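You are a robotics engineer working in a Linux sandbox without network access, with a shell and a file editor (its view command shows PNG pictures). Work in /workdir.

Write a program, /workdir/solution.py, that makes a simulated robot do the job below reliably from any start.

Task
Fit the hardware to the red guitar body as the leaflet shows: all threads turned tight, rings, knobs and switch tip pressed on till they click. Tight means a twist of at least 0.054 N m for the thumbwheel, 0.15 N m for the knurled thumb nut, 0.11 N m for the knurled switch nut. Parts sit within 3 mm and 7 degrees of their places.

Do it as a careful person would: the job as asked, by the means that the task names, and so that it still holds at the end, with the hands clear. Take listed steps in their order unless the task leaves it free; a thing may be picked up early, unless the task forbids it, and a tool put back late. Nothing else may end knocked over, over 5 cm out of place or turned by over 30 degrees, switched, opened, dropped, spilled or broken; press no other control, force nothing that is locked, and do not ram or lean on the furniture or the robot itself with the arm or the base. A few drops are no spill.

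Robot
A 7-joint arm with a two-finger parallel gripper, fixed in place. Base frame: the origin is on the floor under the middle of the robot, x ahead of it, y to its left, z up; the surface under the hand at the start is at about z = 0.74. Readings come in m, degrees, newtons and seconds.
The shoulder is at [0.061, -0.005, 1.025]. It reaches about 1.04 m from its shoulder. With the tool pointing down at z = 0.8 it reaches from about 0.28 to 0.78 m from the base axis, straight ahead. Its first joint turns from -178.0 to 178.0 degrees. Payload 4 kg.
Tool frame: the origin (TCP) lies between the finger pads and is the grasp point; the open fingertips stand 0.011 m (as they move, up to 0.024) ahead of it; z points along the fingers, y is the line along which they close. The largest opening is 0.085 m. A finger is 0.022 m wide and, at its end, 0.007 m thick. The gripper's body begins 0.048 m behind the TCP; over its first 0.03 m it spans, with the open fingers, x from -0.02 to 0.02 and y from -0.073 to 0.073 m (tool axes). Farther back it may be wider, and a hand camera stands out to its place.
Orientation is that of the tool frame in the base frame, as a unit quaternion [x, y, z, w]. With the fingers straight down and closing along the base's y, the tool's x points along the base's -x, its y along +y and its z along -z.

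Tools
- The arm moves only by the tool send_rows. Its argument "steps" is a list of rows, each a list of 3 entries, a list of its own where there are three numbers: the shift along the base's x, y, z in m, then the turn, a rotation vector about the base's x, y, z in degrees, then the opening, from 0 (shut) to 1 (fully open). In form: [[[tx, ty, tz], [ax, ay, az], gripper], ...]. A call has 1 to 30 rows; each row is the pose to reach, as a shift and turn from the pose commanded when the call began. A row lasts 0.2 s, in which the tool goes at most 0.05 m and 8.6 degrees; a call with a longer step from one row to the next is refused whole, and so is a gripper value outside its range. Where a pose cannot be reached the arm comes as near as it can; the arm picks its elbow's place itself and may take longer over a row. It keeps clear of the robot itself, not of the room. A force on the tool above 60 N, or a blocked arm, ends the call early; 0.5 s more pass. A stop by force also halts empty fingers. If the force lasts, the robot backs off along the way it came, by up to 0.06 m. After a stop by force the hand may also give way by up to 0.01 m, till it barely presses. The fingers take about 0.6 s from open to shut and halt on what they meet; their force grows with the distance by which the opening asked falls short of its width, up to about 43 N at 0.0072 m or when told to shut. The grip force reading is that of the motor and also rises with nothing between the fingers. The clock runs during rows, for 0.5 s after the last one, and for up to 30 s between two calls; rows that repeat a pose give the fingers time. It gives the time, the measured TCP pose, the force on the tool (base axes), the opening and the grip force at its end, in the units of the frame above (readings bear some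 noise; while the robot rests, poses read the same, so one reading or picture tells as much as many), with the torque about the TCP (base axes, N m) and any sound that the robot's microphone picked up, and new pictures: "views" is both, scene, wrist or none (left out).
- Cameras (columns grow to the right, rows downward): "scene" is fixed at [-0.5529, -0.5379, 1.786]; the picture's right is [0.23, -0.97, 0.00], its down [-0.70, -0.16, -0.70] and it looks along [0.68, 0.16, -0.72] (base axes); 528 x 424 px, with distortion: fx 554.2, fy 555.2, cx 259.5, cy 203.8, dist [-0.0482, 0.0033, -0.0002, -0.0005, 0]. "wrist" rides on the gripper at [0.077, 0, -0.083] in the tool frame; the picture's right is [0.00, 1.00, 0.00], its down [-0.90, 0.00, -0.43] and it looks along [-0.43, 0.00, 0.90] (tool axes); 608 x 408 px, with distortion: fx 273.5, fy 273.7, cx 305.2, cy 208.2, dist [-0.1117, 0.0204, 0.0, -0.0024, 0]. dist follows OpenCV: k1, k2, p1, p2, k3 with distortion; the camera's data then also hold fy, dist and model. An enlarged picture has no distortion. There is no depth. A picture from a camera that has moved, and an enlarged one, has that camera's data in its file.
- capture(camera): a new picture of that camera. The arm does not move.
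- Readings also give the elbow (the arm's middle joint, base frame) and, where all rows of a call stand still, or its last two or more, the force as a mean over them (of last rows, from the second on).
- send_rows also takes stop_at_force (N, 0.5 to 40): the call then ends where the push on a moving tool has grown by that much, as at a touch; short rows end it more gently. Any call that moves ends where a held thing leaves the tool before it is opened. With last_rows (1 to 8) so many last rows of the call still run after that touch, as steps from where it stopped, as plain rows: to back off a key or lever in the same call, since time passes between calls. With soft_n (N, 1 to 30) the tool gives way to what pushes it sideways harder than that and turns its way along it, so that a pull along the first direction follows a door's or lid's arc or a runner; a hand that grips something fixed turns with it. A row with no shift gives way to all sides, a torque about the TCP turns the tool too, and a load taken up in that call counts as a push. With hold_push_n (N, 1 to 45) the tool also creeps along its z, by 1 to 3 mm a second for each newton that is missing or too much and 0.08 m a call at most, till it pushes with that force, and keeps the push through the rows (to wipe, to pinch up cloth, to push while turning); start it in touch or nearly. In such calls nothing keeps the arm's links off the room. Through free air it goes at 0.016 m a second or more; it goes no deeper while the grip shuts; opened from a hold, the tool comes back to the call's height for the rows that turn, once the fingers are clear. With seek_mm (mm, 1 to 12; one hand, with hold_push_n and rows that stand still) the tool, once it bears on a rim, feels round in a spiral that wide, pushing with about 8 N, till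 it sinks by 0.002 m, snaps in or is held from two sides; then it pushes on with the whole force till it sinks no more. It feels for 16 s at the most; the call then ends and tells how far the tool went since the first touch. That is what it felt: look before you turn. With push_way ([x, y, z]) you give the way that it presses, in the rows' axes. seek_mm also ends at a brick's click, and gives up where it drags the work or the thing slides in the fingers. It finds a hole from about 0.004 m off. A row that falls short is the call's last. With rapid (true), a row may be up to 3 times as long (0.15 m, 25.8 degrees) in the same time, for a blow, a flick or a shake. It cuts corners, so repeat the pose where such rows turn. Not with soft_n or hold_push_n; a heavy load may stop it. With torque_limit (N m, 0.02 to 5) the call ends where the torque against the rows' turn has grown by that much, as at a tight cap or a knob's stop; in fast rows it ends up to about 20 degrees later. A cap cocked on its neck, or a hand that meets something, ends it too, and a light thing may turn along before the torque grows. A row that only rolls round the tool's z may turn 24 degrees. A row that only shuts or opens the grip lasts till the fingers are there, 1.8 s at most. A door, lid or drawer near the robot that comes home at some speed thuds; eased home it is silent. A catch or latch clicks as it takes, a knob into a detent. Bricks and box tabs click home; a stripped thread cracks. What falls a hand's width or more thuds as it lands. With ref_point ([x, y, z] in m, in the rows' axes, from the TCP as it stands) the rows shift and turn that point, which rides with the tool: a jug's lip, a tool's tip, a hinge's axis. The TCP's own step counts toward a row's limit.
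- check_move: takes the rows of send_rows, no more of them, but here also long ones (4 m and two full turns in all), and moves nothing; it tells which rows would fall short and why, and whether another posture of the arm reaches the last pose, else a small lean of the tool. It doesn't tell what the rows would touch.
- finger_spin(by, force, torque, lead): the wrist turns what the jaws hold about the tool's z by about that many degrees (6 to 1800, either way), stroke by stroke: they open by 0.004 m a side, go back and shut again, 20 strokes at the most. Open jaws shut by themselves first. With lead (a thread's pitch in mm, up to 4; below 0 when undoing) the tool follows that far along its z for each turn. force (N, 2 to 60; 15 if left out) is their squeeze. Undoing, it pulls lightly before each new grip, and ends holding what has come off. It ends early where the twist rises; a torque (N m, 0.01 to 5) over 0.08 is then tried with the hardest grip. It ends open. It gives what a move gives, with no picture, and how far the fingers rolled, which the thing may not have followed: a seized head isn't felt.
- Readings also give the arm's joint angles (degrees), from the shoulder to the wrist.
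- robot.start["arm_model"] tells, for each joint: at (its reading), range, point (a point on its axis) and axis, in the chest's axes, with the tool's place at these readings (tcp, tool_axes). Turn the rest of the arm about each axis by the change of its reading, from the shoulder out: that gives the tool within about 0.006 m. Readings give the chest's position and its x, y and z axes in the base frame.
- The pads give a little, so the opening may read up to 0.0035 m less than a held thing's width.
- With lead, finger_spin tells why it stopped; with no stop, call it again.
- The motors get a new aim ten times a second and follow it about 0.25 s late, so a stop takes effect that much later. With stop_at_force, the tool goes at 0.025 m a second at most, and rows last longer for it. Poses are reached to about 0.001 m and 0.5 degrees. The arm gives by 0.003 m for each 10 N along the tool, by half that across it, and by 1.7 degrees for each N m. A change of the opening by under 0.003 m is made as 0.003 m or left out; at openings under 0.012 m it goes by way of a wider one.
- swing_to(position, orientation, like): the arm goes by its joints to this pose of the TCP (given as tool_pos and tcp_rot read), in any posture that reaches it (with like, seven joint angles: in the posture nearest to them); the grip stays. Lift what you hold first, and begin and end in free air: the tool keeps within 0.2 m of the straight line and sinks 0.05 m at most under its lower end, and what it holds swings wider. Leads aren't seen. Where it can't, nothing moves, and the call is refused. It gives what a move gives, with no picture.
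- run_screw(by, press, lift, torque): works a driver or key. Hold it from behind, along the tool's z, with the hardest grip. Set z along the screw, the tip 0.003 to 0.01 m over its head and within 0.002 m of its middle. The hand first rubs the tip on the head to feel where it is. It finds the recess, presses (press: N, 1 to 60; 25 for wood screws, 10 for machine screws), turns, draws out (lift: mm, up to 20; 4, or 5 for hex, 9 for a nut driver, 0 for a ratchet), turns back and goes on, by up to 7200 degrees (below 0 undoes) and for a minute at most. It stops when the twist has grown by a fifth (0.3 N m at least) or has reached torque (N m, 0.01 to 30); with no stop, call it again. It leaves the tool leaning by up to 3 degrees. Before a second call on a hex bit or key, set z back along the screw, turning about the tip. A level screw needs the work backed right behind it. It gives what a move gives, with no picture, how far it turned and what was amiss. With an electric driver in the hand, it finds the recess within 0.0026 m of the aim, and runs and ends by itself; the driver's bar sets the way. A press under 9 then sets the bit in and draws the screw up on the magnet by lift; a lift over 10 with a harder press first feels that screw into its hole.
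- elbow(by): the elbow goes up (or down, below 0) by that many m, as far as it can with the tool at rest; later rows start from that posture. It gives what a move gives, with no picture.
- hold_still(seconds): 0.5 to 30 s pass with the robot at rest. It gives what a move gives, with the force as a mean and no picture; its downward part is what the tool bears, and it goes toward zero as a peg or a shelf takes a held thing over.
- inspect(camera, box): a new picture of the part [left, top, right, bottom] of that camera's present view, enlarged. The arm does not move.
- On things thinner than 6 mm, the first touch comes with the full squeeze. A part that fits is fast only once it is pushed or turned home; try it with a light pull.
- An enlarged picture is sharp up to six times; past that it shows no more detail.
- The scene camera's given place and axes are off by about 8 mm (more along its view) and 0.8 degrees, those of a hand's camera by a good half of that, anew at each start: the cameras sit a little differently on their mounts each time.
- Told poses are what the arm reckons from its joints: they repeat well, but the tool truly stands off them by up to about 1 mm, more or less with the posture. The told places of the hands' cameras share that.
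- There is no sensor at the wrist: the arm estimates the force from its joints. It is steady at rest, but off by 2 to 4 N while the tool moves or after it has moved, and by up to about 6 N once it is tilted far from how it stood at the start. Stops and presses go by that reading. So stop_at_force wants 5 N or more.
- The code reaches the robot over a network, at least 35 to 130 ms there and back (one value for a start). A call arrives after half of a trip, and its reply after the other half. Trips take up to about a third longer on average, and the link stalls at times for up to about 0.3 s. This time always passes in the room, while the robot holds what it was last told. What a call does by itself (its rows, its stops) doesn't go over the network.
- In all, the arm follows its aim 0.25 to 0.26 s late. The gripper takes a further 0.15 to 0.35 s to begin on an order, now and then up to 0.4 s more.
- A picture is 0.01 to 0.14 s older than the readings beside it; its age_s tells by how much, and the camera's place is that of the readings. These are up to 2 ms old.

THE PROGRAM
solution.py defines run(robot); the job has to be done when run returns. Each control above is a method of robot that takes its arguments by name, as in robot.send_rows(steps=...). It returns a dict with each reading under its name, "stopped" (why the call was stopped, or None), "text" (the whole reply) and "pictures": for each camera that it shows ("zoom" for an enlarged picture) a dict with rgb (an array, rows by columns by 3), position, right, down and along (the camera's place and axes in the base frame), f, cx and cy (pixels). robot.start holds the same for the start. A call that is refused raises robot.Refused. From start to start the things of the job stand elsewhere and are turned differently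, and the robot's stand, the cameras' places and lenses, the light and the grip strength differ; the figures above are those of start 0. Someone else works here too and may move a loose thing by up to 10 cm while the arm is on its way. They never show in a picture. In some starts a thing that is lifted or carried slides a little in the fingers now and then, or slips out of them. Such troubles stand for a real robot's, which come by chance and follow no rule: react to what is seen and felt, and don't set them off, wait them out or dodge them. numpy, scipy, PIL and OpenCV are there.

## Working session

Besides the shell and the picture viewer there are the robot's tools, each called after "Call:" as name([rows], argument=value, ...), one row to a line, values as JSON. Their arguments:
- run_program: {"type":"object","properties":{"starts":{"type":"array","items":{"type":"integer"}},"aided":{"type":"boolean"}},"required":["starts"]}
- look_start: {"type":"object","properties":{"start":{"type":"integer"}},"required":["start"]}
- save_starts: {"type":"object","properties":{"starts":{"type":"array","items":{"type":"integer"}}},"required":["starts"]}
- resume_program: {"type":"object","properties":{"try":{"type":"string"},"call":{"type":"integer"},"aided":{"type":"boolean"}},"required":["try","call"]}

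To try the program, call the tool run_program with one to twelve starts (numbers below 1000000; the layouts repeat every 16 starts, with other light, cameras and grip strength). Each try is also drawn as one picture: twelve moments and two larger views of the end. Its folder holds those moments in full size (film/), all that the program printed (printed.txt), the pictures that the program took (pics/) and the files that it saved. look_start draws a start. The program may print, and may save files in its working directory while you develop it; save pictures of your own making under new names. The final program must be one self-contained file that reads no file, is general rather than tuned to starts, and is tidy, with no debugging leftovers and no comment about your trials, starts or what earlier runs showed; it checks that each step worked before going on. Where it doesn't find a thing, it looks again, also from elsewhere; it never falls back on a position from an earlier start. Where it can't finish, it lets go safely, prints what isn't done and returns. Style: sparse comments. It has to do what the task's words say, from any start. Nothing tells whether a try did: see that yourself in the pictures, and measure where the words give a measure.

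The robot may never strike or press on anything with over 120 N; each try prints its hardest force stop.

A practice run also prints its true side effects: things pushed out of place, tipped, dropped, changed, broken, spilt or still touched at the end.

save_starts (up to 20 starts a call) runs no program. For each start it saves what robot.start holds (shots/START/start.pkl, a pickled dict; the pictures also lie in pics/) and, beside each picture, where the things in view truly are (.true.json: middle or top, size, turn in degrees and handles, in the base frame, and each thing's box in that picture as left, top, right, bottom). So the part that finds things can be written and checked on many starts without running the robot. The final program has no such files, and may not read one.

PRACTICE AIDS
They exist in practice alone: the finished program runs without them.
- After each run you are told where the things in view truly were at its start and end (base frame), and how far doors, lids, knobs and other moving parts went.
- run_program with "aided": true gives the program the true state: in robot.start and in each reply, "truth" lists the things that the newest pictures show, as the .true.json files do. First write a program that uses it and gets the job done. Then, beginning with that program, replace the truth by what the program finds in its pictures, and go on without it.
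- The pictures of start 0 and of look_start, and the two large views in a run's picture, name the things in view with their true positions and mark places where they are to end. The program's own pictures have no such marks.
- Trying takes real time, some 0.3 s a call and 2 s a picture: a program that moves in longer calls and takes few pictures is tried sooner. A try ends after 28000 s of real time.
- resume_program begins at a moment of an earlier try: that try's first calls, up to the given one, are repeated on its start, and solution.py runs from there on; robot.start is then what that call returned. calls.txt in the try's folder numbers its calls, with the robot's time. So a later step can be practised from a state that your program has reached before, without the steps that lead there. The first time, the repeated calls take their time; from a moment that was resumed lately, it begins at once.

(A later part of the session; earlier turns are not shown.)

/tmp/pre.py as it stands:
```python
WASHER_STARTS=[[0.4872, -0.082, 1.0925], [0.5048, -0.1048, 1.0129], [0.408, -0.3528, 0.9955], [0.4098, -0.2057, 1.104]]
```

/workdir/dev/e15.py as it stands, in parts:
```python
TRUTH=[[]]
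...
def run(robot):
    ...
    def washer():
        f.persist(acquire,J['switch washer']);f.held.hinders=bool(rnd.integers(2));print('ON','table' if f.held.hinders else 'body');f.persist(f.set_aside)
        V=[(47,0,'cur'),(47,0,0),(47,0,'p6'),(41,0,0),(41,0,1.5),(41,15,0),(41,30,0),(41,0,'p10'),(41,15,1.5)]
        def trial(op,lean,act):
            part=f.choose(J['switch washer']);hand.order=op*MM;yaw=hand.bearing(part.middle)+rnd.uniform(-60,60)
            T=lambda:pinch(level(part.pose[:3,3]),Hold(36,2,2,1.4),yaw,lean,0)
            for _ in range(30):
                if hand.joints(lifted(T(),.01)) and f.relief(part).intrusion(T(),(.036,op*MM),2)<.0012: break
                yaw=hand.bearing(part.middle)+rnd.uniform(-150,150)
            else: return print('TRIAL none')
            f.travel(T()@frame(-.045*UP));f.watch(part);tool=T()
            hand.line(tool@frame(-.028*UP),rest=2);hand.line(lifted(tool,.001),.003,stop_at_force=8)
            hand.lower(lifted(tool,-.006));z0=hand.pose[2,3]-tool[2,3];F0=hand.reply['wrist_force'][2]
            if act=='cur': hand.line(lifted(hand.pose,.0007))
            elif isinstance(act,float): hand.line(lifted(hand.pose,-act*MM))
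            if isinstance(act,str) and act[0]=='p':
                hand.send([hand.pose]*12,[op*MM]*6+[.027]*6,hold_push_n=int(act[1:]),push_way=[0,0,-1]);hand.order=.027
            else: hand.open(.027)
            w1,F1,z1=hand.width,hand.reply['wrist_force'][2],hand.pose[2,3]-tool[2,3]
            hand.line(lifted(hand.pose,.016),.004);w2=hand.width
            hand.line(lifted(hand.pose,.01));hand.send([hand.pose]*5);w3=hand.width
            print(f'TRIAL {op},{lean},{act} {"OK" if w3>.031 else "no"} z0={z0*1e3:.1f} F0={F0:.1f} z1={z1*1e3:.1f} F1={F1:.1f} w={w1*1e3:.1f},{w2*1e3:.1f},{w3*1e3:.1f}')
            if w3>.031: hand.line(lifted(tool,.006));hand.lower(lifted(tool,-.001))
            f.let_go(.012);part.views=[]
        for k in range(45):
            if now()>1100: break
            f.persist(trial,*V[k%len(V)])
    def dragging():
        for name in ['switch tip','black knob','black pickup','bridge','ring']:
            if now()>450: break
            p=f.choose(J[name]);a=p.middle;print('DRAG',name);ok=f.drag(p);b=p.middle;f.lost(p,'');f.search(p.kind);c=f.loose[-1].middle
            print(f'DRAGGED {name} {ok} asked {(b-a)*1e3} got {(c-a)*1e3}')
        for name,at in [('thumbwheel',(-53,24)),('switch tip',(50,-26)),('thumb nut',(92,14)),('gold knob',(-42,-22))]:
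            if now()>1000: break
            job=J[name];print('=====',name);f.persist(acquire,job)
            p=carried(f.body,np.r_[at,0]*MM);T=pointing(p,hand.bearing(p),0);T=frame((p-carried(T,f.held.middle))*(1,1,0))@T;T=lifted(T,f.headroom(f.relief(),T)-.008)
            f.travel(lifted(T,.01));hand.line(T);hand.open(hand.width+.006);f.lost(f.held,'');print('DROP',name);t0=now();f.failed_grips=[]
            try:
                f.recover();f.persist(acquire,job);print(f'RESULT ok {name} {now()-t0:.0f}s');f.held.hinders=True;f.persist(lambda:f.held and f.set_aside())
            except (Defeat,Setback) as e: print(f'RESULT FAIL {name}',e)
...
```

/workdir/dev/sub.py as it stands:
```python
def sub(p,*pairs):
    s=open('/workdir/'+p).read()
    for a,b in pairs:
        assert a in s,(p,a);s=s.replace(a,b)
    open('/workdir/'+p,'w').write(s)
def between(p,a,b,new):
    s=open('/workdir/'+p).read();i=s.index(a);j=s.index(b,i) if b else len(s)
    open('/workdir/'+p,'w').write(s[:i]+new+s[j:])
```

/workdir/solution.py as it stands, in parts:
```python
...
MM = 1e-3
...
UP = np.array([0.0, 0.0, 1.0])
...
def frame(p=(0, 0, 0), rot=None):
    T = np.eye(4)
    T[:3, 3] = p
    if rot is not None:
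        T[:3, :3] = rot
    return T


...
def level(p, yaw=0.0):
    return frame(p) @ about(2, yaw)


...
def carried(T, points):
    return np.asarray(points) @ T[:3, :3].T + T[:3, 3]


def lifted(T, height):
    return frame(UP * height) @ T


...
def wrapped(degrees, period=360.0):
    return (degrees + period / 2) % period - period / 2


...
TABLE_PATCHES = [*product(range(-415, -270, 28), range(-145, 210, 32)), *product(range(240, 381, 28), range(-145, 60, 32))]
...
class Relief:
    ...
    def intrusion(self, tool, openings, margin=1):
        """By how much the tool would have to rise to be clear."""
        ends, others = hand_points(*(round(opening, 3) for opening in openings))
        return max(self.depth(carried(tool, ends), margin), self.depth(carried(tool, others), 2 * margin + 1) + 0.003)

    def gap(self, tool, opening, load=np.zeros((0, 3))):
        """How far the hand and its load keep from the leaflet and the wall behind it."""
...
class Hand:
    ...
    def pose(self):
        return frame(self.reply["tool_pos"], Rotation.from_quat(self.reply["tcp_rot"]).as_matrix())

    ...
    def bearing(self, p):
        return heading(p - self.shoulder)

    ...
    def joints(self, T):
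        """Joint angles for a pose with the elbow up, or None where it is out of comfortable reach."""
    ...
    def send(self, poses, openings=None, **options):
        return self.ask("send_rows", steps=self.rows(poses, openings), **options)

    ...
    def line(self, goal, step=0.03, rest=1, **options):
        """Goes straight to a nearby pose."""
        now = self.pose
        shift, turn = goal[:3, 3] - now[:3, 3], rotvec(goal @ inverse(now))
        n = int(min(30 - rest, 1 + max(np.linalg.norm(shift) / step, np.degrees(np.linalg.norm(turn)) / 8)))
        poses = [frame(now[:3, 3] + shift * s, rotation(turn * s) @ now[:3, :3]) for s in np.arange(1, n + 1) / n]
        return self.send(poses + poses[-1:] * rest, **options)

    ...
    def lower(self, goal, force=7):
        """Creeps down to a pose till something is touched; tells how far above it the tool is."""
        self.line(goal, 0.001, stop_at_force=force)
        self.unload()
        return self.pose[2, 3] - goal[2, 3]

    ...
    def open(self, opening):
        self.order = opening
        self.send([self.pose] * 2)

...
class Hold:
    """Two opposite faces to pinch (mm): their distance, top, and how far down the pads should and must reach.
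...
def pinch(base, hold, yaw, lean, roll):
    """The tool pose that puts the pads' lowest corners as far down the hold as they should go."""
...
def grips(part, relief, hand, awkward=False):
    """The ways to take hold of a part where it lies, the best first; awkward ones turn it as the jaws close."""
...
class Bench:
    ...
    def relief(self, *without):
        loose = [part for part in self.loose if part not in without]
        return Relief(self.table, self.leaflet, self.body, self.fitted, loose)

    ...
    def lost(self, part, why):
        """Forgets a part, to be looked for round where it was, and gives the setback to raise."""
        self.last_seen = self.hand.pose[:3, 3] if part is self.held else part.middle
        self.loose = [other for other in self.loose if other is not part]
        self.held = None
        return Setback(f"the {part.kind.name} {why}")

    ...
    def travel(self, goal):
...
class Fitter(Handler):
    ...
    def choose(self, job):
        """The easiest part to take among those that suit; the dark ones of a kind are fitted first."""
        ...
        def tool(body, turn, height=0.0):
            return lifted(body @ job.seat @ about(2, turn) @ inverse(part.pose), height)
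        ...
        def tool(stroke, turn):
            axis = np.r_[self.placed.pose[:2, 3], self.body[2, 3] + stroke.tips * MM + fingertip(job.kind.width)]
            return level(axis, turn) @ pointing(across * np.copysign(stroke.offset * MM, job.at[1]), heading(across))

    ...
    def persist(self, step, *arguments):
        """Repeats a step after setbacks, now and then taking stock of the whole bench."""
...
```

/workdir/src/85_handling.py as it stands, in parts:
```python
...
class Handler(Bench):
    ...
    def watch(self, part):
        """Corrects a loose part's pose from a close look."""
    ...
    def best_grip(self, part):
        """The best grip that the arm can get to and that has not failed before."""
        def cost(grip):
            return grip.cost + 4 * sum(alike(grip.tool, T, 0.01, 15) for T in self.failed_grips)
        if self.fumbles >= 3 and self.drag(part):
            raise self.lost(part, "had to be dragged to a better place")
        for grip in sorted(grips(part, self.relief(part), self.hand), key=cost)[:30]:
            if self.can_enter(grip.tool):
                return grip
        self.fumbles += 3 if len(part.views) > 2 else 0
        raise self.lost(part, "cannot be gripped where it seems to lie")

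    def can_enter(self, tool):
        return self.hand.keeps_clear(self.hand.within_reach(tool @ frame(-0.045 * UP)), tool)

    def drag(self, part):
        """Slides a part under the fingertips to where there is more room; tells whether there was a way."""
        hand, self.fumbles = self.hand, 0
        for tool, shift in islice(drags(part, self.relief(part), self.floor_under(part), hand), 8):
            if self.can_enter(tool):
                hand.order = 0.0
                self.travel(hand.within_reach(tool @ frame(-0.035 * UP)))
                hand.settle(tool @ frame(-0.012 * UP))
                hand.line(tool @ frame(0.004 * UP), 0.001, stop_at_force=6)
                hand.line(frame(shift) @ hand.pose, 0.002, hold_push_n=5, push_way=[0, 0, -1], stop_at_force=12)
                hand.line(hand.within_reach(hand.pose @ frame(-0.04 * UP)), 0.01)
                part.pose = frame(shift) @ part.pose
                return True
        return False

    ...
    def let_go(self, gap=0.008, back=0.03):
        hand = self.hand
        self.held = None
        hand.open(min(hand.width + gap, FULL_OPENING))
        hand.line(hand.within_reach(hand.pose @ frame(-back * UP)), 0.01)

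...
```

```bash
cd /workdir; for s in 7 9 10; do echo == $s; grep -E "^DRAGGED|^DROP|^RESULT|Error|Defeat|^Setback" runs/032_start$s/printed.txt | cut -c1-110 | uniq -c| head -40; done
```

```text
== 7
      1 DRAGGED switch tip True asked [-11.   0.   0.] got [-5.7 -0.  -0.1]
      1 DRAGGED black knob True asked [11.  0.  0.] got [11.1 -0.1  0.1]
      1 DRAGGED black pickup True asked [10.3  3.8  0. ] got [9.8 2.5 0.1]
      1 DRAGGED bridge True asked [11.  0.  0.] got [ 9.3 -1.3  0.1]
      1 DRAGGED ring True asked [-10.3  -3.8   0. ] got [-2.9 -1.9  1. ]
      1 DROP thumbwheel
      1 RESULT ok thumbwheel 51s
      1 DROP switch tip
      1 Setback: the switch tip cannot be gripped where it seems to lie.
      1 Setback: the switch tip had to be dragged to a better place.
      1 Setback: the switch tip cannot be gripped where it seems to lie.
      1 Setback: the switch tip had to be dragged to a better place.
      1 Setback: the switch tip cannot be gripped where it seems to lie.
      1 Setback: the switch tip had to be dragged to a better place.
      1 Setback: the switch tip cannot be gripped where it seems to lie.
      1 Setback: the switch tip had to be dragged to a better place.
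      1 Setback: the switch tip cannot be gripped where it seems to lie.
      1 Setback: the switch tip had to be dragged to a better place.
      1 Setback: the switch tip cannot be gripped where it seems to lie.
      1 Setback: the switch tip had to be dragged to a better place.
      1 Setback: the switch tip cannot be gripped where it seems to lie.
      1 Setback: the switch tip had to be dragged to a better place.
      1 Setback: the switch tip cannot be gripped where it seems to lie.
      1 Setback: the switch tip had to be dragged to a better place.
      1 RESULT FAIL switch tip too many setbacks in a row
== 9
      1 DRAGGED switch tip True asked [5.5 9.5 0. ] got [ 2.  -0.1 -0.4]
      1 DRAGGED black knob True asked [11.  0.  0.] got [ 8.9 -0.3 -0.7]
      1 DRAGGED black pickup True asked [-18.   31.2   0. ] got [-11.4  21.    0.1]
      1 DRAGGED bridge True asked [11.  0.  0.] got [ 9.5 -1.1 -0.1]
      1 DRAGGED ring True asked [-11.   0.   0.] got [-0.2 -0.4  0.2]
      1 DROP thumbwheel
      1 RESULT ok thumbwheel 50s
      1 DROP switch tip
      1 Setback: the switch tip cannot be gripped where it seems to lie.
      1 Setback: the switch tip had to be dragged to a better place.
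      1 Setback: the switch tip cannot be gripped where it seems to lie.
      1 Setback: the switch tip had to be dragged to a better place.
      1 Setback: the switch tip cannot be gripped where it seems to lie.
      1 Setback: the switch tip had to be dragged to a better place.
      1 Setback: the switch tip cannot be gripped where it seems to lie.
      1 Setback: the switch tip had to be dragged to a better place.
      1 RESULT ok switch tip 435s
      1 DROP thumb nut
      1 RESULT ok thumb nut 43s
      1 DROP gold knob
      1 RESULT ok gold knob 79s
== 10
      1 DRAGGED switch tip True asked [8.4 7.1 0. ] got [-3.   0.6 -0.2]
      1 DRAGGED black knob True asked [11.  0.  0.] got [ 9.5 -0.5 -0.2]
      1 DRAGGED black pickup True asked [11.  0.  0.] got [10.5 -0.7 -0.3]
      1 DRAGGED bridge True asked [ 8.4 -7.1  0. ] got [ 5.9 -5.3 -0.6]
      1 DRAGGED ring True asked [27.6 23.1  0. ] got [16.2 21.3 -0.2]
      1 DROP thumbwheel
      1 RESULT ok thumbwheel 62s
      1 DROP switch tip
      1 Setback: the switch tip cannot be gripped where it seems to lie.
      1 Setback: the switch tip had to be dragged to a better place.
      1 Setback: the switch tip cannot be gripped where it seems to lie.
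      1 Setback: the switch tip had to be dragged to a better place.
      1 Setback: the switch tip cannot be gripped where it seems to lie.
      1 Setback: the switch tip had to be dragged to a better place.
      1 RESULT ok switch tip 368s
      1 DROP thumb nut
      1 RESULT ok thumb nut 66s
      1 DROP gold knob
      1 RESULT ok gold knob 44s
```

```bash
cd /workdir; for s in 7 9 10; do echo == $s; awk '/^DRAG switch tip/{f=1} /^DRAGGED/{f=0} f' runs/032_start$s/printed.txt | grep -E "^   #" | cut -c1-150 | head -3; done; awk '/^DROP switch tip/{f=1} /^RESULT/{f=0} f' runs/032_start7/printed.txt | grep -E "^   #|\] hunt" | sed 's/  */ /g' | cut -c1-130 | awk '!s[$0]++' | head -40
```

```text
== 7
   #31 send stop_a=6 p[ 284.6 -155.6  -12.6] F[-0.5  0.9  0.5] w0.0 j=55,17 row 17: touch 
   #32 send hold_p=5 stop_a=12 p[ 293.3 -163.4  -13.7] F[-0.8  2.8  4.8] w0.0 j=55,18  
== 9
   #31 send stop_a=6 p[269.5  80.7 -13.5] F[ 1.  -1.   0.9] w0.0 j=69,18 row 18: touch 
   #32 send hold_p=5 stop_a=12 p[260.7  79.3 -14. ] F[-0.8 -1.5  3.9] w0.0 j=67,18  
== 10
   #31 send stop_a=6 p[ 373.8 -102.9  -13.1] F[2.  0.2 2.6] w0.0 j=64,13  
   #32 send hold_p=5 stop_a=12 p[ 365.6 -101.8  -12.2] F[ 0.8 -2.3  6. ] w0.0 j=63,13  
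 [245] hunt [ 52.6 -19.9 0. ] found [('switch tip', '[ 50.8 -23.4 29.4] rot[ 42.2 25. -112.7]', 0.87)]
 [272] hunt [ 48. -28.4 0. ] found [('switch tip', '[ 50.9 -23.2 29.2] rot[ 42.9 25.7 -112. ]', 0.82)]
 #277 send stop_a=6 p[ 46.1 -23. 19.2] F[ 1.2 0.4 -1.2] w0.0 j=51,-37 
 #278 send hold_p=5 stop_a=12 p[44.5 -2.4 3.8] F[-0.5 1.6 1.7] w0.0 j=52,-38 row 13: touch 
 [306] hunt [45. 7.5 0. ] found [('switch tip', '[ 51.4 -24.3 29. ] rot[ 44.7 22.2 -120.7]', 0.83)]
 [333] hunt [ 48. -28.8 0. ] found [('switch tip', '[ 51.3 -24.2 29.3] rot[ 44.8 22.7 -119.7]', 0.83)]
 #338 send stop_a=6 p[ 46.1 -22.8 19.1] F[0.9 0.2 0.4] w0.0 j=51,-41 
 #339 send hold_p=5 stop_a=12 p[44.8 -4.7 3.9] F[-1.2 2.8 0.4] w0.0 j=52,-42 row 13: touch 
 [378] hunt [46. -6.9 0. ] found [('switch tip', '[ 51.1 -24.5 29.4] rot[ 48.7 21.9 -124. ]', 0.88)]
 [405] hunt [ 47.2 -28.9 0. ] found [('switch tip', '[ 51.3 -24.5 29.6] rot[ 48.8 22.2 -123.5]', 0.87)]
 #410 send stop_a=6 p[ 45.2 -24.2 18.6] F[-0.5 2. -0.1] w0.0 j=51,-37 
 #411 send hold_p=5 stop_a=12 p[44.3 -2.8 3.8] F[-4.5 5. 4. ] w0.0 j=52,-38 
 [430] hunt [ 47.1 -28.1 0. ] found [('switch tip', '[ 53.8 -24.9 30.5] rot[ 109. 28.4 -112.4]', 0.84)]
 [457] hunt [ 46.2 -29.2 0. ] found [('switch tip', '[ 54. -25. 30.1] rot[ 109.8 29.6 -110.7]', 0.78)]
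 #462 send stop_a=6 p[ 42. -19.5 12.5] F[0.2 2.9 4.5] w0.0 j=50,11 
 #463 send hold_p=5 stop_a=12 p[47.4 -1.6 4. ] F[-1.4 2.2 -1.1] w0.0 j=52,11 row 12: touch 
 [487] hunt [ 48.9 -28.1 70. ] found [('switch tip', '[ 56.4 -24.9 30.9] rot[ 110.4 25.4 -115. ]', 0.71)]
 [516] hunt [ 48.9 -27.9 0. ] found [('switch tip', '[ 56.4 -25.1 30.7] rot[ 111.1 25.6 -114.4]', 0.77)]
 #521 send stop_a=6 p[ 47.4 -19.9 13.1] F[0.3 2.4 1.4] w0.0 j=50,34 row 18: touch 
 #522 send hold_p=5 stop_a=12 p[46.2 -1.5 3.8] F[ 0.2 1.5 -0.6] w0.0 j=52,33 row 12: touch 
 [541] hunt [ 52.3 -28.4 0. ] found [('switch tip', '[ 59.9 -25.4 30.7] rot[ 112. 26.3 -113. ]', 0.69)]
 [559] hunt [ 52.4 -28.4 0. ] found [('switch tip', '[ 59.8 -25.4 30.7] rot[ 111.5 25.9 -113.8]', 0.71)]
 #564 send stop_a=6 p[ 47.5 -19.2 12.7] F[-1. 2. 2.7] w0.0 j=50,20 
 #565 send hold_p=5 stop_a=12 p[46.8 -2.8 3.8] F[-0.3 3.8 1.3] w0.0 j=52,20 row 11: touch 
 [584] hunt [ 51.2 -24.8 0. ] found [('switch tip', '[ 59.7 -26.3 30.8] rot[ 114.2 21.8 -116.5]', 0.71)]
 [602] hunt [ 51.9 -28.8 0. ] found [('switch tip', '[ 59.8 -26.3 30.9] rot[ 114.8 22.5 -115.4]', 0.7)]
 #607 send stop_a=6 p[ 48.1 -20.4 13. ] F[ 1. 0.7 -1.9] w0.0 j=50,45 row 17: touch 
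 #608 send hold_p=5 stop_a=12 p[46.5 -3.1 3.8] F[-0.1 4.4 -1.8] w0.0 j=52,45 row 11: touch 
 [638] hunt [ 50.6 -21.2 0. ] found [('switch tip', '[ 59.2 -22. 30.9] rot[ 114.6 22.5 -115.6]', 0.71)]
 [661] hunt [ 51.2 -26. 70. ] found [('switch tip', '[ 59.4 -22.2 30. ] rot[ 111.1 21.2 -119.1]', 0.69)]
 #666 send stop_a=6 p[ 50.9 -18.9 11.3] F[-0.1 1.1 2.5] w0.0 j=58,-33 
 #667 send hold_p=5 stop_a=12 p[50.2 0.5 3.7] F[-3.7 3.7 4.7] w0.0 j=60,-36 
```

```bash
cd /workdir; python3 - <<'E'
exec(open('dev/sub.py').read())
between('src/85_handling.py',"        if self.fumbles >= 3 and self.drag(part):","    def can_enter",'''        options = sorted(grips(part, self.relief(part), self.hand), key=cost)[:30]
        grip = next((grip for grip in options if self.can_enter(grip.tool)), None)
        if (grip is None or self.fumbles >= 3) and len(part.views) > 2 and self.drag(part):
            raise self.lost(part, "had to be dragged to a better place")
        if grip is None:
            raise self.lost(part, "cannot be gripped where it seems to lie")
        return grip

''')
sub('src/85_handling.py',("hand.line(tool @ frame(0.004 * UP), 0.001, stop_at_force=6)","hand.line(tool @ frame(0.012 * UP), 0.001, stop_at_force=6)\n                hand.send([hand.pose] * 4, hold_push_n=6, push_way=[0, 0, -1])"),("hold_push_n=5, push_way=[0, 0, -1], stop_at_force=12","hold_push_n=6, push_way=[0, 0, -1], stop_at_force=12"))
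s=open('dev/e15.py').read()
a=s.index("        V=[(47");b=s.index("    def dragging")
s=s[:a]+'''        V=[(0,'g',0),(20,'g',0),(35,'g',0),(46,'g',0),(35,'f',0),(46,'f',0),(35,'g',.6),(46,'f',.6),(54,'f',0),(0,'g',.6)]
        def trial(lean,act,up):
            part=f.choose(J['switch washer']);op=42;hand.order=op*MM;yaw=hand.bearing(part.middle)+rnd.uniform(-45,45)
            T=lambda:pinch(level(part.pose[:3,3]),Hold(36,2,2,1.4),yaw,lean,0)
            for _ in range(90):
                if hand.joints(lifted(T(),.01)) and f.relief(part).intrusion(T(),(.036,op*MM),2)<.0012 and f.relief(part).gap(T(),.05)>.01 and f.can_enter(T()): break
                yaw=hand.bearing(part.middle)+rnd.uniform(-150,150)
            else: return print('NONE')
            f.travel(T()@frame(-.045*UP));f.watch(part);tool=T()
            ph=[round(wrapped(t['yaw']-yaw,45)) for t in TRUTH[0] if t['name']=='switch washer']
            hand.line(tool@frame(-.028*UP),rest=2);hand.line(lifted(tool,.001),.003,stop_at_force=8)
            hand.lower(lifted(tool,-.006));z0=hand.pose[2,3]-tool[2,3];F0=hand.reply['wrist_force'][2]
            if up: hand.line(lifted(hand.pose,up*MM))
            W=[]
            for o in ((.0352,.032) if act=='g' else (.027,)): hand.open(o);W.append(f"{hand.width*1e3:.1f}/{hand.reply['grip_force']:.0f}/z{(hand.pose[2,3]-tool[2,3])*1e3:.1f}")
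            hand.line(lifted(hand.pose,.016),.004);hand.line(lifted(hand.pose,.01));hand.open(.027);w3=hand.width
            print(f'TRIAL {lean},{act},{up} {"OK" if w3>.031 else "no"} ph={ph} z0={z0*1e3:.1f} F0={F0:.0f}',*W,f'{w3*1e3:.1f}')
            if w3>.031: hand.line(lifted(tool,.006));hand.lower(lifted(tool,-.001))
            f.let_go(.012);part.views=[]
        for k in range(50):
            if now()>1000: break
            f.persist(trial,*V[k%len(V)])
'''+s[b:]
s=s.replace("f.held.hinders=bool(rnd.integers(2))","f.held.hinders=True;globals()['TABLE_PATCHES']=[(x,y) for x,y in TABLE_PATCHES if .5<np.linalg.norm((carried(f.table,[x*MM,y*MM,0])-hand.shoulder)[:2])<.66] or TABLE_PATCHES")
s=s.replace("for name in ['switch tip','black knob','black pickup','bridge','ring']","for name in ['switch tip']").replace("[('thumbwheel',(-53,24)),('switch tip',(50,-26)),('thumb nut',(92,14)),('gold knob',(-42,-22))]","[('switch tip',(50,-26)),('switch tip',(88,19)),('switch nut',(88,-18)),('pickguard',(60,-80)),('switch washer',(100,5))]")
open('dev/e15.py','w').write(s)
E
echo "WASHER_STARTS=[[0.4872, -0.082, 1.0925], [0.5048, -0.1048, 1.0129], [0.4098, -0.2057, 1.104]]" > /tmp/pre.py; ./mk.sh /tmp/pre.py dev/devtools.py dev/e15.py; python3 -m py_compile solution.py
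```

```text
(no output)
```

Call:
run_program(starts=[0,1,5,9,10], aided=true)

```text
start 0: the program ran to its end; ended at 691 s after 409 calls; force stops 0; side effects: none; picture: runs/033_start0/film.png
truly, at the start (base frame, m): pickup pad middle [0.151, -0.432, 0.744], turned -133.0 degrees; silver pickup middle [0.024, -0.487, 0.751], turned 65.0 degrees; pickup pad middle [0.521, -0.099, 0.744], turned -130.0 degrees; black pickup middle [0.56, 0.051, 0.751], turned -163.0 degrees; guitar bridge middle [0.711, -0.276, 0.747], turned -122.0 degrees; tailpiece middle [0.798, -0.285, 0.747], turned 29.0 degrees; switch washer middle [0.162, -0.609, 0.746], turned -128.0 degrees; pickguard middle [0.286, -0.637, 0.749], turned -135.0 degrees; pickup ring middle [0.194, -0.532, 0.743], turned 26.0 degrees; pickup ring middle [0.595, -0.164, 0.743], turned -128.0 degrees; thumbwheel middle [0.614, -0.08, 0.747], turned -138.0 degrees; knurled thumb nut middle [0.707, -0.124, 0.745], turned -99.0 degrees; thumbwheel middle [0.655, -0.041, 0.744], turned -141.0 degrees; knurled thumb nut middle [0.526, -0.008, 0.745], turned -150.0 degrees; gold knob middle [0.104, -0.554, 0.747], turned -91.0 degrees; gold knob middle [0.71, -0.208, 0.747], turned -126.0 degrees
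truly, at the end (base frame, m): pickup pad middle [0.151, -0.432, 0.744], turned -133.0 degrees; silver pickup middle [0.024, -0.487, 0.751], turned 65.0 degrees; black pickup middle [0.56, 0.051, 0.751], turned -163.0 degrees; switch washer middle [0.435, -0.423, 0.745], turned -164.0 degrees; pickguard middle [0.286, -0.637, 0.749], turned -135.0 degrees; pickup ring middle [0.194, -0.532, 0.743], turned 26.0 degrees; pickup ring middle [0.595, -0.164, 0.743], turned -128.0 degrees; thumbwheel middle [0.614, -0.08, 0.747], turned -138.0 degrees; knurled thumb nut middle [0.707, -0.124, 0.745], turned -99.0 degrees; thumbwheel middle [0.655, -0.041, 0.744], turned -141.0 degrees; gold knob middle [0.104, -0.554, 0.747], turned -91.0 degrees; black knob middle [0.145, -0.679, 0.747], turned 57.0 degrees; knurled switch nut middle [0.23, -0.729, 0.743], turned 24.0 degrees; switch tip middle [0.082, -0.444, 0.745], turned -44.0 degrees; electric guitar body middle [0.364, -0.298, 0.776], turned -144.0 degrees; leaflet middle [0.597, -0.526, 0.873], turned -135.0 degrees
                                                                                                                                                                                                                                                                                                                                                                                                                                                                                                                                                                                                                                                                                                                                                                                                                                                                                                                                                                                                                                                                                                                                                                                                                                                                                                                                                               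                                                                                                                                                                                                                                                                                                                                                                                                                                                                                                                                                                                                                                                                                                                                                                                                                                                                                                                                                                                                                                                                                                                                                                                                                                
END

start 1: the program ran to its end; ended at 287 s after 164 calls; force stops 0; side effects: none; picture: runs/033_start1/film.png
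truly, at the start (base frame, m): pickup pad middle [0.525, -0.259, 0.744], turned -121.0 degrees; silver pickup middle [0.48, -0.343, 0.751], turned -74.0 degrees; pickup pad middle [0.432, 0.246, 0.744], turned -103.0 degrees; black pickup middle [0.439, 0.342, 0.751], turned -87.0 degrees; guitar bridge middle [0.781, 0.284, 0.747], turned -38.0 degrees; tailpiece middle [0.702, 0.321, 0.747], turned -179.0 degrees; switch washer middle [0.589, -0.342, 0.749], turned -90.0 degrees; pickguard middle [0.703, -0.298, 0.749], turned -90.0 degrees; pickup ring middle [0.646, -0.407, 0.745], turned 76.0 degrees; pickup ring middle [0.62, 0.258, 0.743], turned -116.0 degrees; thumbwheel middle [0.529, 0.33, 0.751], turned -90.0 degrees; knurled thumb nut middle [0.635, 0.355, 0.745], turned -35.0 degrees; thumbwheel middle [0.529, 0.38, 0.751], turned -90.0 degrees; knurled thumb nut middle [0.383, 0.191, 0.745], turned 98.0 degrees; gold knob middle [0.405, -0.421, 0.747], turned -155.0 degrees; gold knob middle [0.803, 0.371, 0.747], turned 88.0 degrees
truly, at the end (base frame, m): pickup pad middle [0.525, -0.259, 0.744], turned -121.0 degrees; silver pickup middle [0.48, -0.343, 0.751], turned -74.0 degrees; pickup pad middle [0.432, 0.246, 0.744], turned -103.0 degrees; black pickup middle [0.439, 0.342, 0.751], turned -87.0 degrees; guitar bridge middle [0.781, 0.284, 0.747], turned -38.0 degrees; tailpiece middle [0.702, 0.321, 0.747], turned -179.0 degrees; switch washer middle [0.676, -0.237, 0.741], turned -119.0 degrees; pickguard middle [0.703, -0.298, 0.749], turned -90.0 degrees; pickup ring middle [0.646, -0.407, 0.745], turned 76.0 degrees; pickup ring middle [0.62, 0.258, 0.743], turned -116.0 degrees; thumbwheel middle [0.529, 0.33, 0.751], turned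 -90.0 degrees; knurled thumb nut middle [0.635, 0.355, 0.745], turned -35.0 degrees; thumbwheel middle [0.529, 0.38, 0.751], turned -90.0 degrees; knurled thumb nut middle [0.383, 0.191, 0.745], turned 98.0 degrees; gold knob middle [0.405, -0.421, 0.747], turned -155.0 degrees; gold knob middle [0.803, 0.371, 0.747], turned 88.0 degrees
                                                                                                                                                                                                                                                                                                                                                                                                                                                                                                                                                                                                                                                                                                                                                                                                                                                                                                                                                                                                                                                                                                                                                                                                                                                                                                                                                                                                                                                                                                                                                                                                                                                                                                                                                                                                                                                                                                                                                                                                                                                                                                                                           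                                                                                                                                                                                                                                                                                                                                                                                                                                                    
END

start 5: the program ran to its end; ended at 628 s after 303 calls; force stops 0; side effects: none; picture: runs/033_start5/film.png
truly, at the start (base frame, m): pickup pad middle [0.022, -0.655, 0.744], turned 1.0 degrees; silver pickup middle [0.076, -0.575, 0.751], turned -174.0 degrees; pickup pad middle [0.703, -0.121, 0.744], turned -108.0 degrees; black pickup middle [0.534, -0.016, 0.751], turned 0.0 degrees; guitar bridge middle [0.6, -0.273, 0.747], turned -141.0 degrees; tailpiece middle [0.709, -0.224, 0.747], turned -51.0 degrees; switch washer middle [0.139, -0.623, 0.749], turned -135.0 degrees; pickguard middle [0.251, -0.673, 0.749], turned -135.0 degrees; pickup ring middle [0.182, -0.573, 0.743], turned -135.0 degrees; pickup ring middle [0.529, -0.185, 0.743], turned -136.0 degrees; thumbwheel middle [0.58, -0.121, 0.744], turned -132.0 degrees; knurled thumb nut middle [0.489, -0.083, 0.745], turned 79.0 degrees; thumbwheel middle [0.634, -0.096, 0.745], turned -145.0 degrees; knurled thumb nut middle [0.652, -0.165, 0.745], turned 141.0 degrees; gold knob middle [0.312, -0.762, 0.747], turned 154.0 degrees; gold knob middle [0.755, -0.318, 0.747], turned 102.0 degrees
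truly, at the end (base frame, m): pickup pad middle [0.022, -0.655, 0.744], turned 1.0 degrees; silver pickup middle [0.076, -0.575, 0.751], turned -174.0 degrees; pickup pad middle [0.703, -0.121, 0.744], turned -108.0 degrees; black pickup middle [0.534, -0.016, 0.751], turned 0.0 degrees; guitar bridge middle [0.6, -0.273, 0.747], turned -141.0 degrees; tailpiece middle [0.709, -0.224, 0.747], turned -51.0 degrees; switch washer middle [0.07, -0.516, 0.741], turned 115.0 degrees; pickguard middle [0.251, -0.673, 0.749], turned -135.0 degrees; pickup ring middle [0.182, -0.573, 0.743], turned -135.0 degrees; pickup ring middle [0.529, -0.185, 0.743], turned -136.0 degrees; thumbwheel middle [0.58, -0.121, 0.744], turned -132.0 degrees; knurled thumb nut middle [0.489, -0.083, 0.745], turned 79.0 degrees; thumbwheel middle [0.634, -0.096, 0.745], turned -145.0 degrees; knurled thumb nut middle [0.652, -0.165, 0.745], turned 141.0 degrees; gold knob middle [0.312, -0.762, 0.747], turned 154.0 degrees; gold knob middle [0.755, -0.318, 0.747], turned 102.0 degrees
                                                                                                                                                                                                                                                                                                                                                                                                                                                                                                                                                                                                                                                                                                                                                                                                                                                                                                                                                                                                                                                                                                                                                                                                                                                                                                                                                                        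                                                                                                                                                                                                                                                                                                                                                                                                                                                                                                                                                                                                                                                                                                                                                                                                                                                                                                                                                                                                                                                                                                                                                                                                                       
END

start 9: the program ran to its end; ended at 1312 s after 731 calls; force stops 0; side effects: none; picture: runs/033_start9/film.png
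truly, at the start (base frame, m): pickup pad middle [0.08, -0.46, 0.744], turned -138.0 degrees; silver pickup middle [0.005, -0.504, 0.751], turned 101.0 degrees; pickup pad middle [0.448, -0.064, 0.744], turned -134.0 degrees; black pickup middle [0.529, -0.042, 0.751], turned -55.0 degrees; guitar bridge middle [0.723, -0.249, 0.747], turned -46.0 degrees; tailpiece middle [0.759, -0.349, 0.747], turned -122.0 degrees; switch washer middle [0.139, -0.623, 0.749], turned -135.0 degrees; pickguard middle [0.259, -0.675, 0.749], turned -141.0 degrees; pickup ring middle [0.169, -0.567, 0.743], turned 41.0 degrees; pickup ring middle [0.558, -0.17, 0.743], turned 72.0 degrees; thumbwheel middle [0.586, -0.117, 0.744], turned -127.0 degrees; knurled thumb nut middle [0.58, 0.015, 0.745], turned -99.0 degrees; thumbwheel middle [0.607, -0.07, 0.751], turned -135.0 degrees; knurled thumb nut middle [0.438, -0.116, 0.745], turned -48.0 degrees; gold knob middle [0.025, -0.591, 0.747], turned 152.0 degrees; gold knob middle [0.629, -0.241, 0.747], turned 114.0 degrees
truly, at the end (base frame, m): pickup pad middle [0.08, -0.46, 0.744], turned -138.0 degrees; silver pickup middle [0.005, -0.504, 0.751], turned 101.0 degrees; pickup pad middle [0.448, -0.064, 0.744], turned -134.0 degrees; black pickup middle [0.529, -0.042, 0.751], turned -55.0 degrees; guitar bridge middle [0.723, -0.249, 0.747], turned -46.0 degrees; tailpiece middle [0.759, -0.349, 0.747], turned -122.0 degrees; switch washer middle [0.139, -0.623, 0.749], turned -135.0 degrees; pickguard middle [0.259, -0.675, 0.749], turned -141.0 degrees; pickup ring middle [0.169, -0.567, 0.743], turned 41.0 degrees; pickup ring middle [0.558, -0.17, 0.743], turned 72.0 degrees; thumbwheel middle [0.586, -0.117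, 0.744], turned -127.0 degrees; knurled thumb nut middle [0.58, 0.015, 0.745], turned -99.0 degrees; thumbwheel middle [0.607, -0.07, 0.751], turned -135.0 degrees; knurled thumb nut middle [0.438, -0.116, 0.745], turned -48.0 degrees; gold knob middle [0.025, -0.591, 0.747], turned 152.0 degrees; gold knob middle [0.682, -0.203, 0.747], turned 114.0 degrees
                                                                                                                                                                                                                                                                                                                                                                                                                                                                                                                                                                                                                                                                                                                                                                                                                                                                                                                                                                                                                                                                                                                                                                                                                                                                                                                                                                                                                                                                                                                                                                                                                                                                                                                                                                                                                                                                                                                                                                                                                                                                                                                      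                                                                                                                                                                                                                                                                                                                                                                                                                                                                         
END

start 10: the program ran to its end; ended at 1304 s after 731 calls; force stops 0; side effects: none; picture: runs/033_start10/film.png
truly, at the start (base frame, m): pickup pad middle [0.117, -0.692, 0.744], turned -42.0 degrees; silver pickup middle [0.035, -0.605, 0.751], turned 48.0 degrees; pickup pad middle [0.545, -0.177, 0.744], turned -152.0 degrees; black pickup middle [0.575, -0.09, 0.751], turned 70.0 degrees; guitar bridge middle [0.758, -0.147, 0.747], turned -122.0 degrees; tailpiece middle [0.802, -0.423, 0.747], turned -173.0 degrees; switch washer middle [0.21, -0.694, 0.749], turned -135.0 degrees; pickguard middle [0.322, -0.743, 0.749], turned -135.0 degrees; pickup ring middle [0.173, -0.619, 0.743], turned 59.0 degrees; pickup ring middle [0.61, -0.257, 0.743], turned -133.0 degrees; thumbwheel middle [0.643, -0.176, 0.751], turned -135.0 degrees; knurled thumb nut middle [0.763, -0.298, 0.745], turned 173.0 degrees; thumbwheel middle [0.695, -0.156, 0.744], turned -144.0 degrees; knurled thumb nut middle [0.489, -0.121, 0.745], turned -83.0 degrees; gold knob middle [0.209, -0.409, 0.747], turned -18.0 degrees; gold knob middle [0.716, -0.274, 0.747], turned -8.0 degrees
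truly, at the end (base frame, m): pickup pad middle [0.117, -0.692, 0.744], turned -42.0 degrees; silver pickup middle [0.035, -0.605, 0.751], turned 48.0 degrees; pickup pad middle [0.545, -0.177, 0.744], turned -152.0 degrees; black pickup middle [0.575, -0.09, 0.751], turned 70.0 degrees; guitar bridge middle [0.758, -0.147, 0.747], turned -122.0 degrees; tailpiece middle [0.802, -0.423, 0.747], turned -173.0 degrees; switch washer middle [0.21, -0.694, 0.749], turned -135.0 degrees; pickguard middle [0.322, -0.743, 0.749], turned -135.0 degrees; pickup ring middle [0.173, -0.619, 0.743], turned 59.0 degrees; pickup ring middle [0.61, -0.257, 0.743], turned -133.0 degrees; thumbwheel middle [0.643, -0.176, 0.751], turned -135.0 degrees; knurled thumb nut middle [0.763, -0.298, 0.745], turned 173.0 degrees; thumbwheel middle [0.695, -0.156, 0.744], turned -144.0 degrees; knurled thumb nut middle [0.489, -0.121, 0.745], turned -83.0 degrees; gold knob middle [0.209, -0.409, 0.747], turned -18.0 degrees; gold knob middle [0.716, -0.274, 0.747], turned -8.0 degrees
                                                                                                                                                                                                                                                                                                                                                                                                                                                                                                                                                                                                                                                                                                                                                                                                                                                                                                                                                                                                                                                                                                                                                                                                                                                                                                                                                                      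                                                                                                                                                                                                                                                                                                                                                                                                                                                                                                                                                                                                                                                                                                                                                                                                                                                                                                                                                                                                                                                                                                                                                                                                                         
END
```

```bash
cd /workdir; grep -hE "^TRIAL" runs/033_start[015]/printed.txt | cut -c7-90 | sort | awk '{printf "%s%s", ($1!=p)?"\n"$1": ":"", $2" "$3" "$6" "$7" "$8" | "; p=$1}' | sed 's/ph=//g'; echo; grep -hE "^NONE|Error|^Setb" runs/033_start[015]/printed.txt | sort | uniq -c;  for s in 9 10; do echo == $s; grep -E "^DRAGGED|^DROP|^RESULT|Error|Defeat|^Setback" runs/033_start$s/printed.txt | cut -c1-110 | uniq -c| head -40; done
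```

```text
0,g,0: no [-10] 35.6/0/z-0.6 30.8/0/z2.0 26.7 | no [-11] 35.7/0/z0.4 31.9/1/z2.5 26.7 | no [-17] 35.5/0/z0.4 32.8/0/z2.3 27.5 | no [-18] 35.2/0/z0.4 32.0/1/z2.2 26.7 | no [-18] 35.2/0/z0.3 28.8/2/z2.6 27.2 | no [0] 36.0/1/z-0.2 31.5/0/z2.2 26.7 | no [4] 35.5/1/z0.3 29.5/0/z2.8 27.5 | no [5] 35.7/0/z1.3 30.1/0/z3.0 26.7 | 
0,g,0.6: no [-16] 35.5/0/z0.1 32.5/0/z2.1 27.2 | no [-20] 35.5/0/z0.2 30.7/3/z2.3 26.7 | no [-5] 35.5/1/z0.7 28.0/0/z2.6 26.7 | no [-7] 35.7/1/z0.8 31.3/0/z2.7 27.6 | no [0] 36.0/0/z0.3 28.0/0/z2.8 27.2 | no [16] 35.2/0/z0.2 28.5/1/z2.5 27.2 | 
20,g,0: OK [-17] 35.3/1/z0.5 33.2/4/z0.7 33.2 | OK [-20] 33.2/6/z-0.5 33.2/8/z-0.2 33.2 | OK [13] 36.0/0/z0.2 33.3/2/z0.5 33.3 | no [-8] 34.7/0/z0.6 30.7/2/z2.2 27.3 | no [5] 35.7/0/z0.4 31.3/1/z1.8 27.6 | 
35,f,0: no [-10] 27.2/0/z0.1 27.2  | no [-6] 27.6/0/z1.0 27.6  | no [11] 33.5/33/z0.5 23.2  | no [2] 27.3/0/z1.1 27.3  | 
35,g,0: no [-4] 35.5/0/z0.1 30.0/0/z0.6 26.7 | no [11] 35.3/0/z0.7 33.5/40/z0.9 27.3 | no [11] 34.9/0/z-0.5 33.6/48/z-0.1 26.7 | no [6] 34.7/0/z0.5 30.7/0/z0.8 26.7 | no [6] 35.7/0/z0.3 33.5/41/z0.8 27.6 | 
35,g,0.6: no [-12] 35.3/1/z0.7 31.9/0/z-0.3 27.3 | no [12] 35.3/0/z0.5 33.5/30/z0.7 27.6 | 
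46,f,0: OK [-17] 33.5/26/z0.7 33.5  | OK [-19] 33.2/25/z0.6 33.2  | no [-4] 26.7/0/z1.1 26.7  | 
46,f,0.6: OK [-18] 33.2/24/z1.1 33.2  | 
46,g,0: OK [-9] 35.3/0/z-1.7 34.1/20/z-1.5 33.5 | no [-11] 35.1/0/z0.9 34.0/18/z1.1 27.6 | no [-11] 35.3/0/z0.6 34.1/17/z0.6 27.6 | no [-13] 35.5/0/z0.8 33.5/35/z0.9 27.2 | 
54,f,0: OK [-22] 33.2/26/z0.8 33.2  | 
    111 NONE
      8 Setback: the switch washer is not where it was.
== 9
      1 DRAGGED switch tip True asked [5.5 9.5 0. ] got [ 2.   1.8 -0.3]
      1 DROP switch tip
      1 Setback: the switch tip had to be dragged to a better place.
      1 RESULT ok switch tip 150s
      1 DROP switch tip
      8 Setback: the switch tip had to be dragged to a better place.
      1 Setback: the switch tip is not where it was.
      1 RESULT FAIL switch tip it takes too long
== 10
      1 DRAGGED switch tip True asked [8.4 7.1 0. ] got [-0.5 -2.   0. ]
      1 DROP switch tip
      6 Setback: the switch tip had to be dragged to a better place.
      1 RESULT ok switch tip 445s
      1 DROP switch tip
      8 Setback: the switch tip had to be dragged to a better place.
      1 RESULT FAIL switch tip it takes too long
```

```bash
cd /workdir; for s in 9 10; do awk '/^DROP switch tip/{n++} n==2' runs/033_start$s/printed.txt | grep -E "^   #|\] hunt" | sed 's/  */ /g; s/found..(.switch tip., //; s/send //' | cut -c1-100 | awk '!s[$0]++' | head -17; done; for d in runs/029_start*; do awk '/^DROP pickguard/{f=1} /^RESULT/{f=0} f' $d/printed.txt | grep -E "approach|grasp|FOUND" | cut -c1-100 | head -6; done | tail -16
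```

```text
 [205] hunt [88.2 21.1 70. ] '[88. 19. 29.9] rot[ -2.2 0.3 163.3]', 0.91)]
 #210 stop_a=6 p[87.5 19.5 24.8] F[-0.1 -0.4 1.3] w0.0 j=49,10 row 18: touch 
 #211 hold_p=6 p[87.6 19.7 24.7] F[-0.8 0.7 6.2] w0.0 j=49,10 
 #212 hold_p=6 stop_a=12 p[119.9 4.4 7.5] F[ 0. -1.1 1.3] w0.0 j=46,14 
 [240] hunt [120.4 3.9 0. ] '[87. 18.6 34.2] rot[ 16.6 87.4 -17. ]', 0.83)]
 #245 stop_a=6 p[94.8 15.6 17.3] F[-1.1 -1.5 1.3] w0.0 j=50,-41 row 16: touch 
 #246 hold_p=6 p[94.9 15.7 17.3] F[-1.8 0.1 6.5] w0.0 j=49,-41 
 #247 hold_p=6 stop_a=12 p[125.7 1.4 7.6] F[3. 2.1 6.7] w0.0 j=48,-36 
 [275] hunt [127.8 0.2 0. ] '[85. 18.8 34.2] rot[ 14.7 87.3 -15.2]', 0.74)]
 #280 stop_a=6 p[93.3 15.8 17.2] F[-0.6 -1. 2.1] w0.0 j=51,-40 row 15: touch 
 #281 hold_p=6 p[93.3 15.8 17.2] F[-1.4 1.1 7.4] w0.0 j=50,-40 
 #282 hold_p=6 stop_a=12 p[124.8 1.8 7.5] F[3.4 0.4 5. ] w0.0 j=49,-35 
 [306] hunt [146.6 -37.7 70. ] found []
 [321] hunt [125.9 0.7 0. ] '[82.3 16.8 34.1] rot[ 7.6 88.1 -7.8]', 0.71)]
 #325 stop_a=6 p[94.6 11.8 16.8] F[-0.8 -0.6 0.8] w0.0 j=53,122 row 16: touch 
 #326 hold_p=6 p[94.9 12.3 16.5] F[-0.8 0.3 6. ] w0.0 j=53,122 
 #327 hold_p=6 stop_a=12 p[124.6 -1.7 7.6] F[3. 2.1 7.1] w0.0 j=52,126 
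 [353] hunt [89.7 26.3 0. ] '[89. 22.1 29.8] rot[ 0.1 0.2 -68.9]', 0.84)]
 #358 stop_a=6 p[89.5 22.2 25.1] F[-0.1 1.1 0.8] w0.0 j=63,6 row 17: touch 
 #359 hold_p=6 p[89.5 22.3 25. ] F[-1. 1.8 5.8] w0.0 j=63,6 
 #360 hold_p=6 stop_a=12 p[110.3 3.4 16.3] F[ 0.6 0.6 -0.1] w0.0 j=59,9 row 16: touch 
 [379] hunt [100.9 16.3 0. ] '[94.7 23.2 34. ] rot[ 52.9 77. -53.9]', 0.78)]
 #384 stop_a=6 p[97.9 15.4 17.2] F[-0.3 -0.3 1.3] w0.0 j=62,22 row 16: touch 
 #385 hold_p=6 p[98.8 15.5 17. ] F[-1.1 -0.2 6.2] w0.0 j=62,22 
 #386 hold_p=6 stop_a=12 p[118.5 5.7 8.7] F[-1.1 1.1 -2.4] w0.0 j=60,24 
 [405] hunt [92.8 17.7 0. ] '[87.7 25. 33.8] rot[ 67.1 68.3 -69.4]', 0.72)]
 #410 stop_a=6 p[96.6 17. 17.8] F[0.6 1.5 0.2] w0.0 j=65,-57 row 16: touch 
 #411 hold_p=6 p[96.6 17. 17.8] F[-0.8 4. 6. ] w0.0 j=64,-57 
 #412 hold_p=6 stop_a=12 p[113.2 10.1 8. ] F[5.2 2.1 6. ] w0.0 j=63,-55 
 [431] hunt [92.3 17.9 0. ] '[87.7 25.6 33.9] rot[ 66.2 67.5 -69.9]', 0.69)]
 #436 stop_a=6 p[96.2 17.3 18.1] F[ 1.2 1.1 -0.9] w0.0 j=66,-56 row 15: touch 
 #437 hold_p=6 p[96.2 17.3 18.1] F[-0.4 3.8 6.9] w0.0 j=66,-56 
 #438 hold_p=6 stop_a=12 p[113.9 10.2 8. ] F[3.6 2.4 6.6] w0.0 j=64,-54 
 [468] hunt [92.2 18. 0. ] found []
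  FOUND score 0.80 tilt 1 true [-284.4  -61.7    9. ] tilt 1 off 1
 [329] approach pickguard final=True risk=1.0 cost=3.6 tilt=29 width=46 open=54 held=[-26.7   3.    
 [333] grasp w=45.9 g=48
  FOUND score 0.80 tilt 20 true [ 73.8 -88.   54. ] tilt 20 off 2
 [748] approach pickguard final=False risk=5.9 cost=22.8 tilt=17 width=46 open=82 held=[-2.8  3.2 22
 [753] grasp FAILED sup [0.82, 0.93]
  FOUND score 0.80 tilt 20 true [ 73.1 -87.3  54. ] tilt 20 off 2
 [775] approach pickguard final=False risk=5.3 cost=22.8 tilt=17 width=41 open=76 held=[17.1  3.3 26
 [780] grasp FAILED sup [0.84, 0.9]
  FOUND score 0.84 tilt 0 true [  75.8 -166.3    5. ] tilt 0 off 1
 [841] approach pickguard final=False risk=0.0 cost=8.6 tilt=10 width=41 open=52 held=[17.7  2.2 23.
 [845] grasp FAILED sup [0.85, 0.95]
  FOUND score 0.91 tilt 8 true [  77.8 -169.3    5. ] tilt 8 off 0
 [868] approach pickguard final=False risk=3.5 cost=13.0 tilt=8 width=46 open=56 held=[ 0.   2.5 21.
 [874] grasp w=46.5 g=55
```

```bash
cd /workdir; for d in runs/029_start{2,4,0,1,5,7,8,9,10} runs/02[256]_start*; do grep -A4 "approach pickguard" $d/printed.txt | grep -E "approach pickguard|grasp" | sed 's/ *\[[0-9]*\] //; s/approach pickguard//; s/ open.*held=/ /' | paste - - | awk '{split($2,a,"="); if (a[2]>1.5 || $0~/FAIL/) print}' | cut -c1-110; done
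```

```text
 final=False risk=0.0 cost=8.6 tilt=10 width=41 [17.7  2.2 23.4]	grasp FAILED sup [0.85, 0.95]
 final=False risk=3.5 cost=13.0 tilt=8 width=46 [ 0.   2.5 21.6]	grasp w=46.5 g=55
 final=True risk=1.9 cost=3.4 tilt=0 width=46 [-21.8   3.   20.7]	grasp w=46.5 g=64
 final=True risk=2.6 cost=4.3 tilt=0 width=46 [21.8 -3.  21.1]	grasp w=46.5 g=52
 final=False risk=0.0 cost=8.2 tilt=10 width=46 [-2.1  2.  19.3]	grasp FAILED sup [0.52, 0.94]
 final=True risk=2.3 cost=3.8 tilt=0 width=46 [-21.8   3.   20.9]	grasp w=46.5 g=53
 final=False risk=3.0 cost=14.2 tilt=30 width=46 [-7.6  2.  19.2]	grasp FAILED sup [0.98, 0.98]
 final=True risk=1.6 cost=3.4 tilt=0 width=46 [-21.8   3.   20.4]	grasp w=46.4 g=32
 final=False risk=3.0 cost=14.2 tilt=30 width=46 [-7.6  2.  19.2]	grasp FAILED sup [0.97, 0.98]
 final=True risk=1.6 cost=3.4 tilt=0 width=46 [-21.8   3.   20.4]	grasp w=46.4 g=48
```

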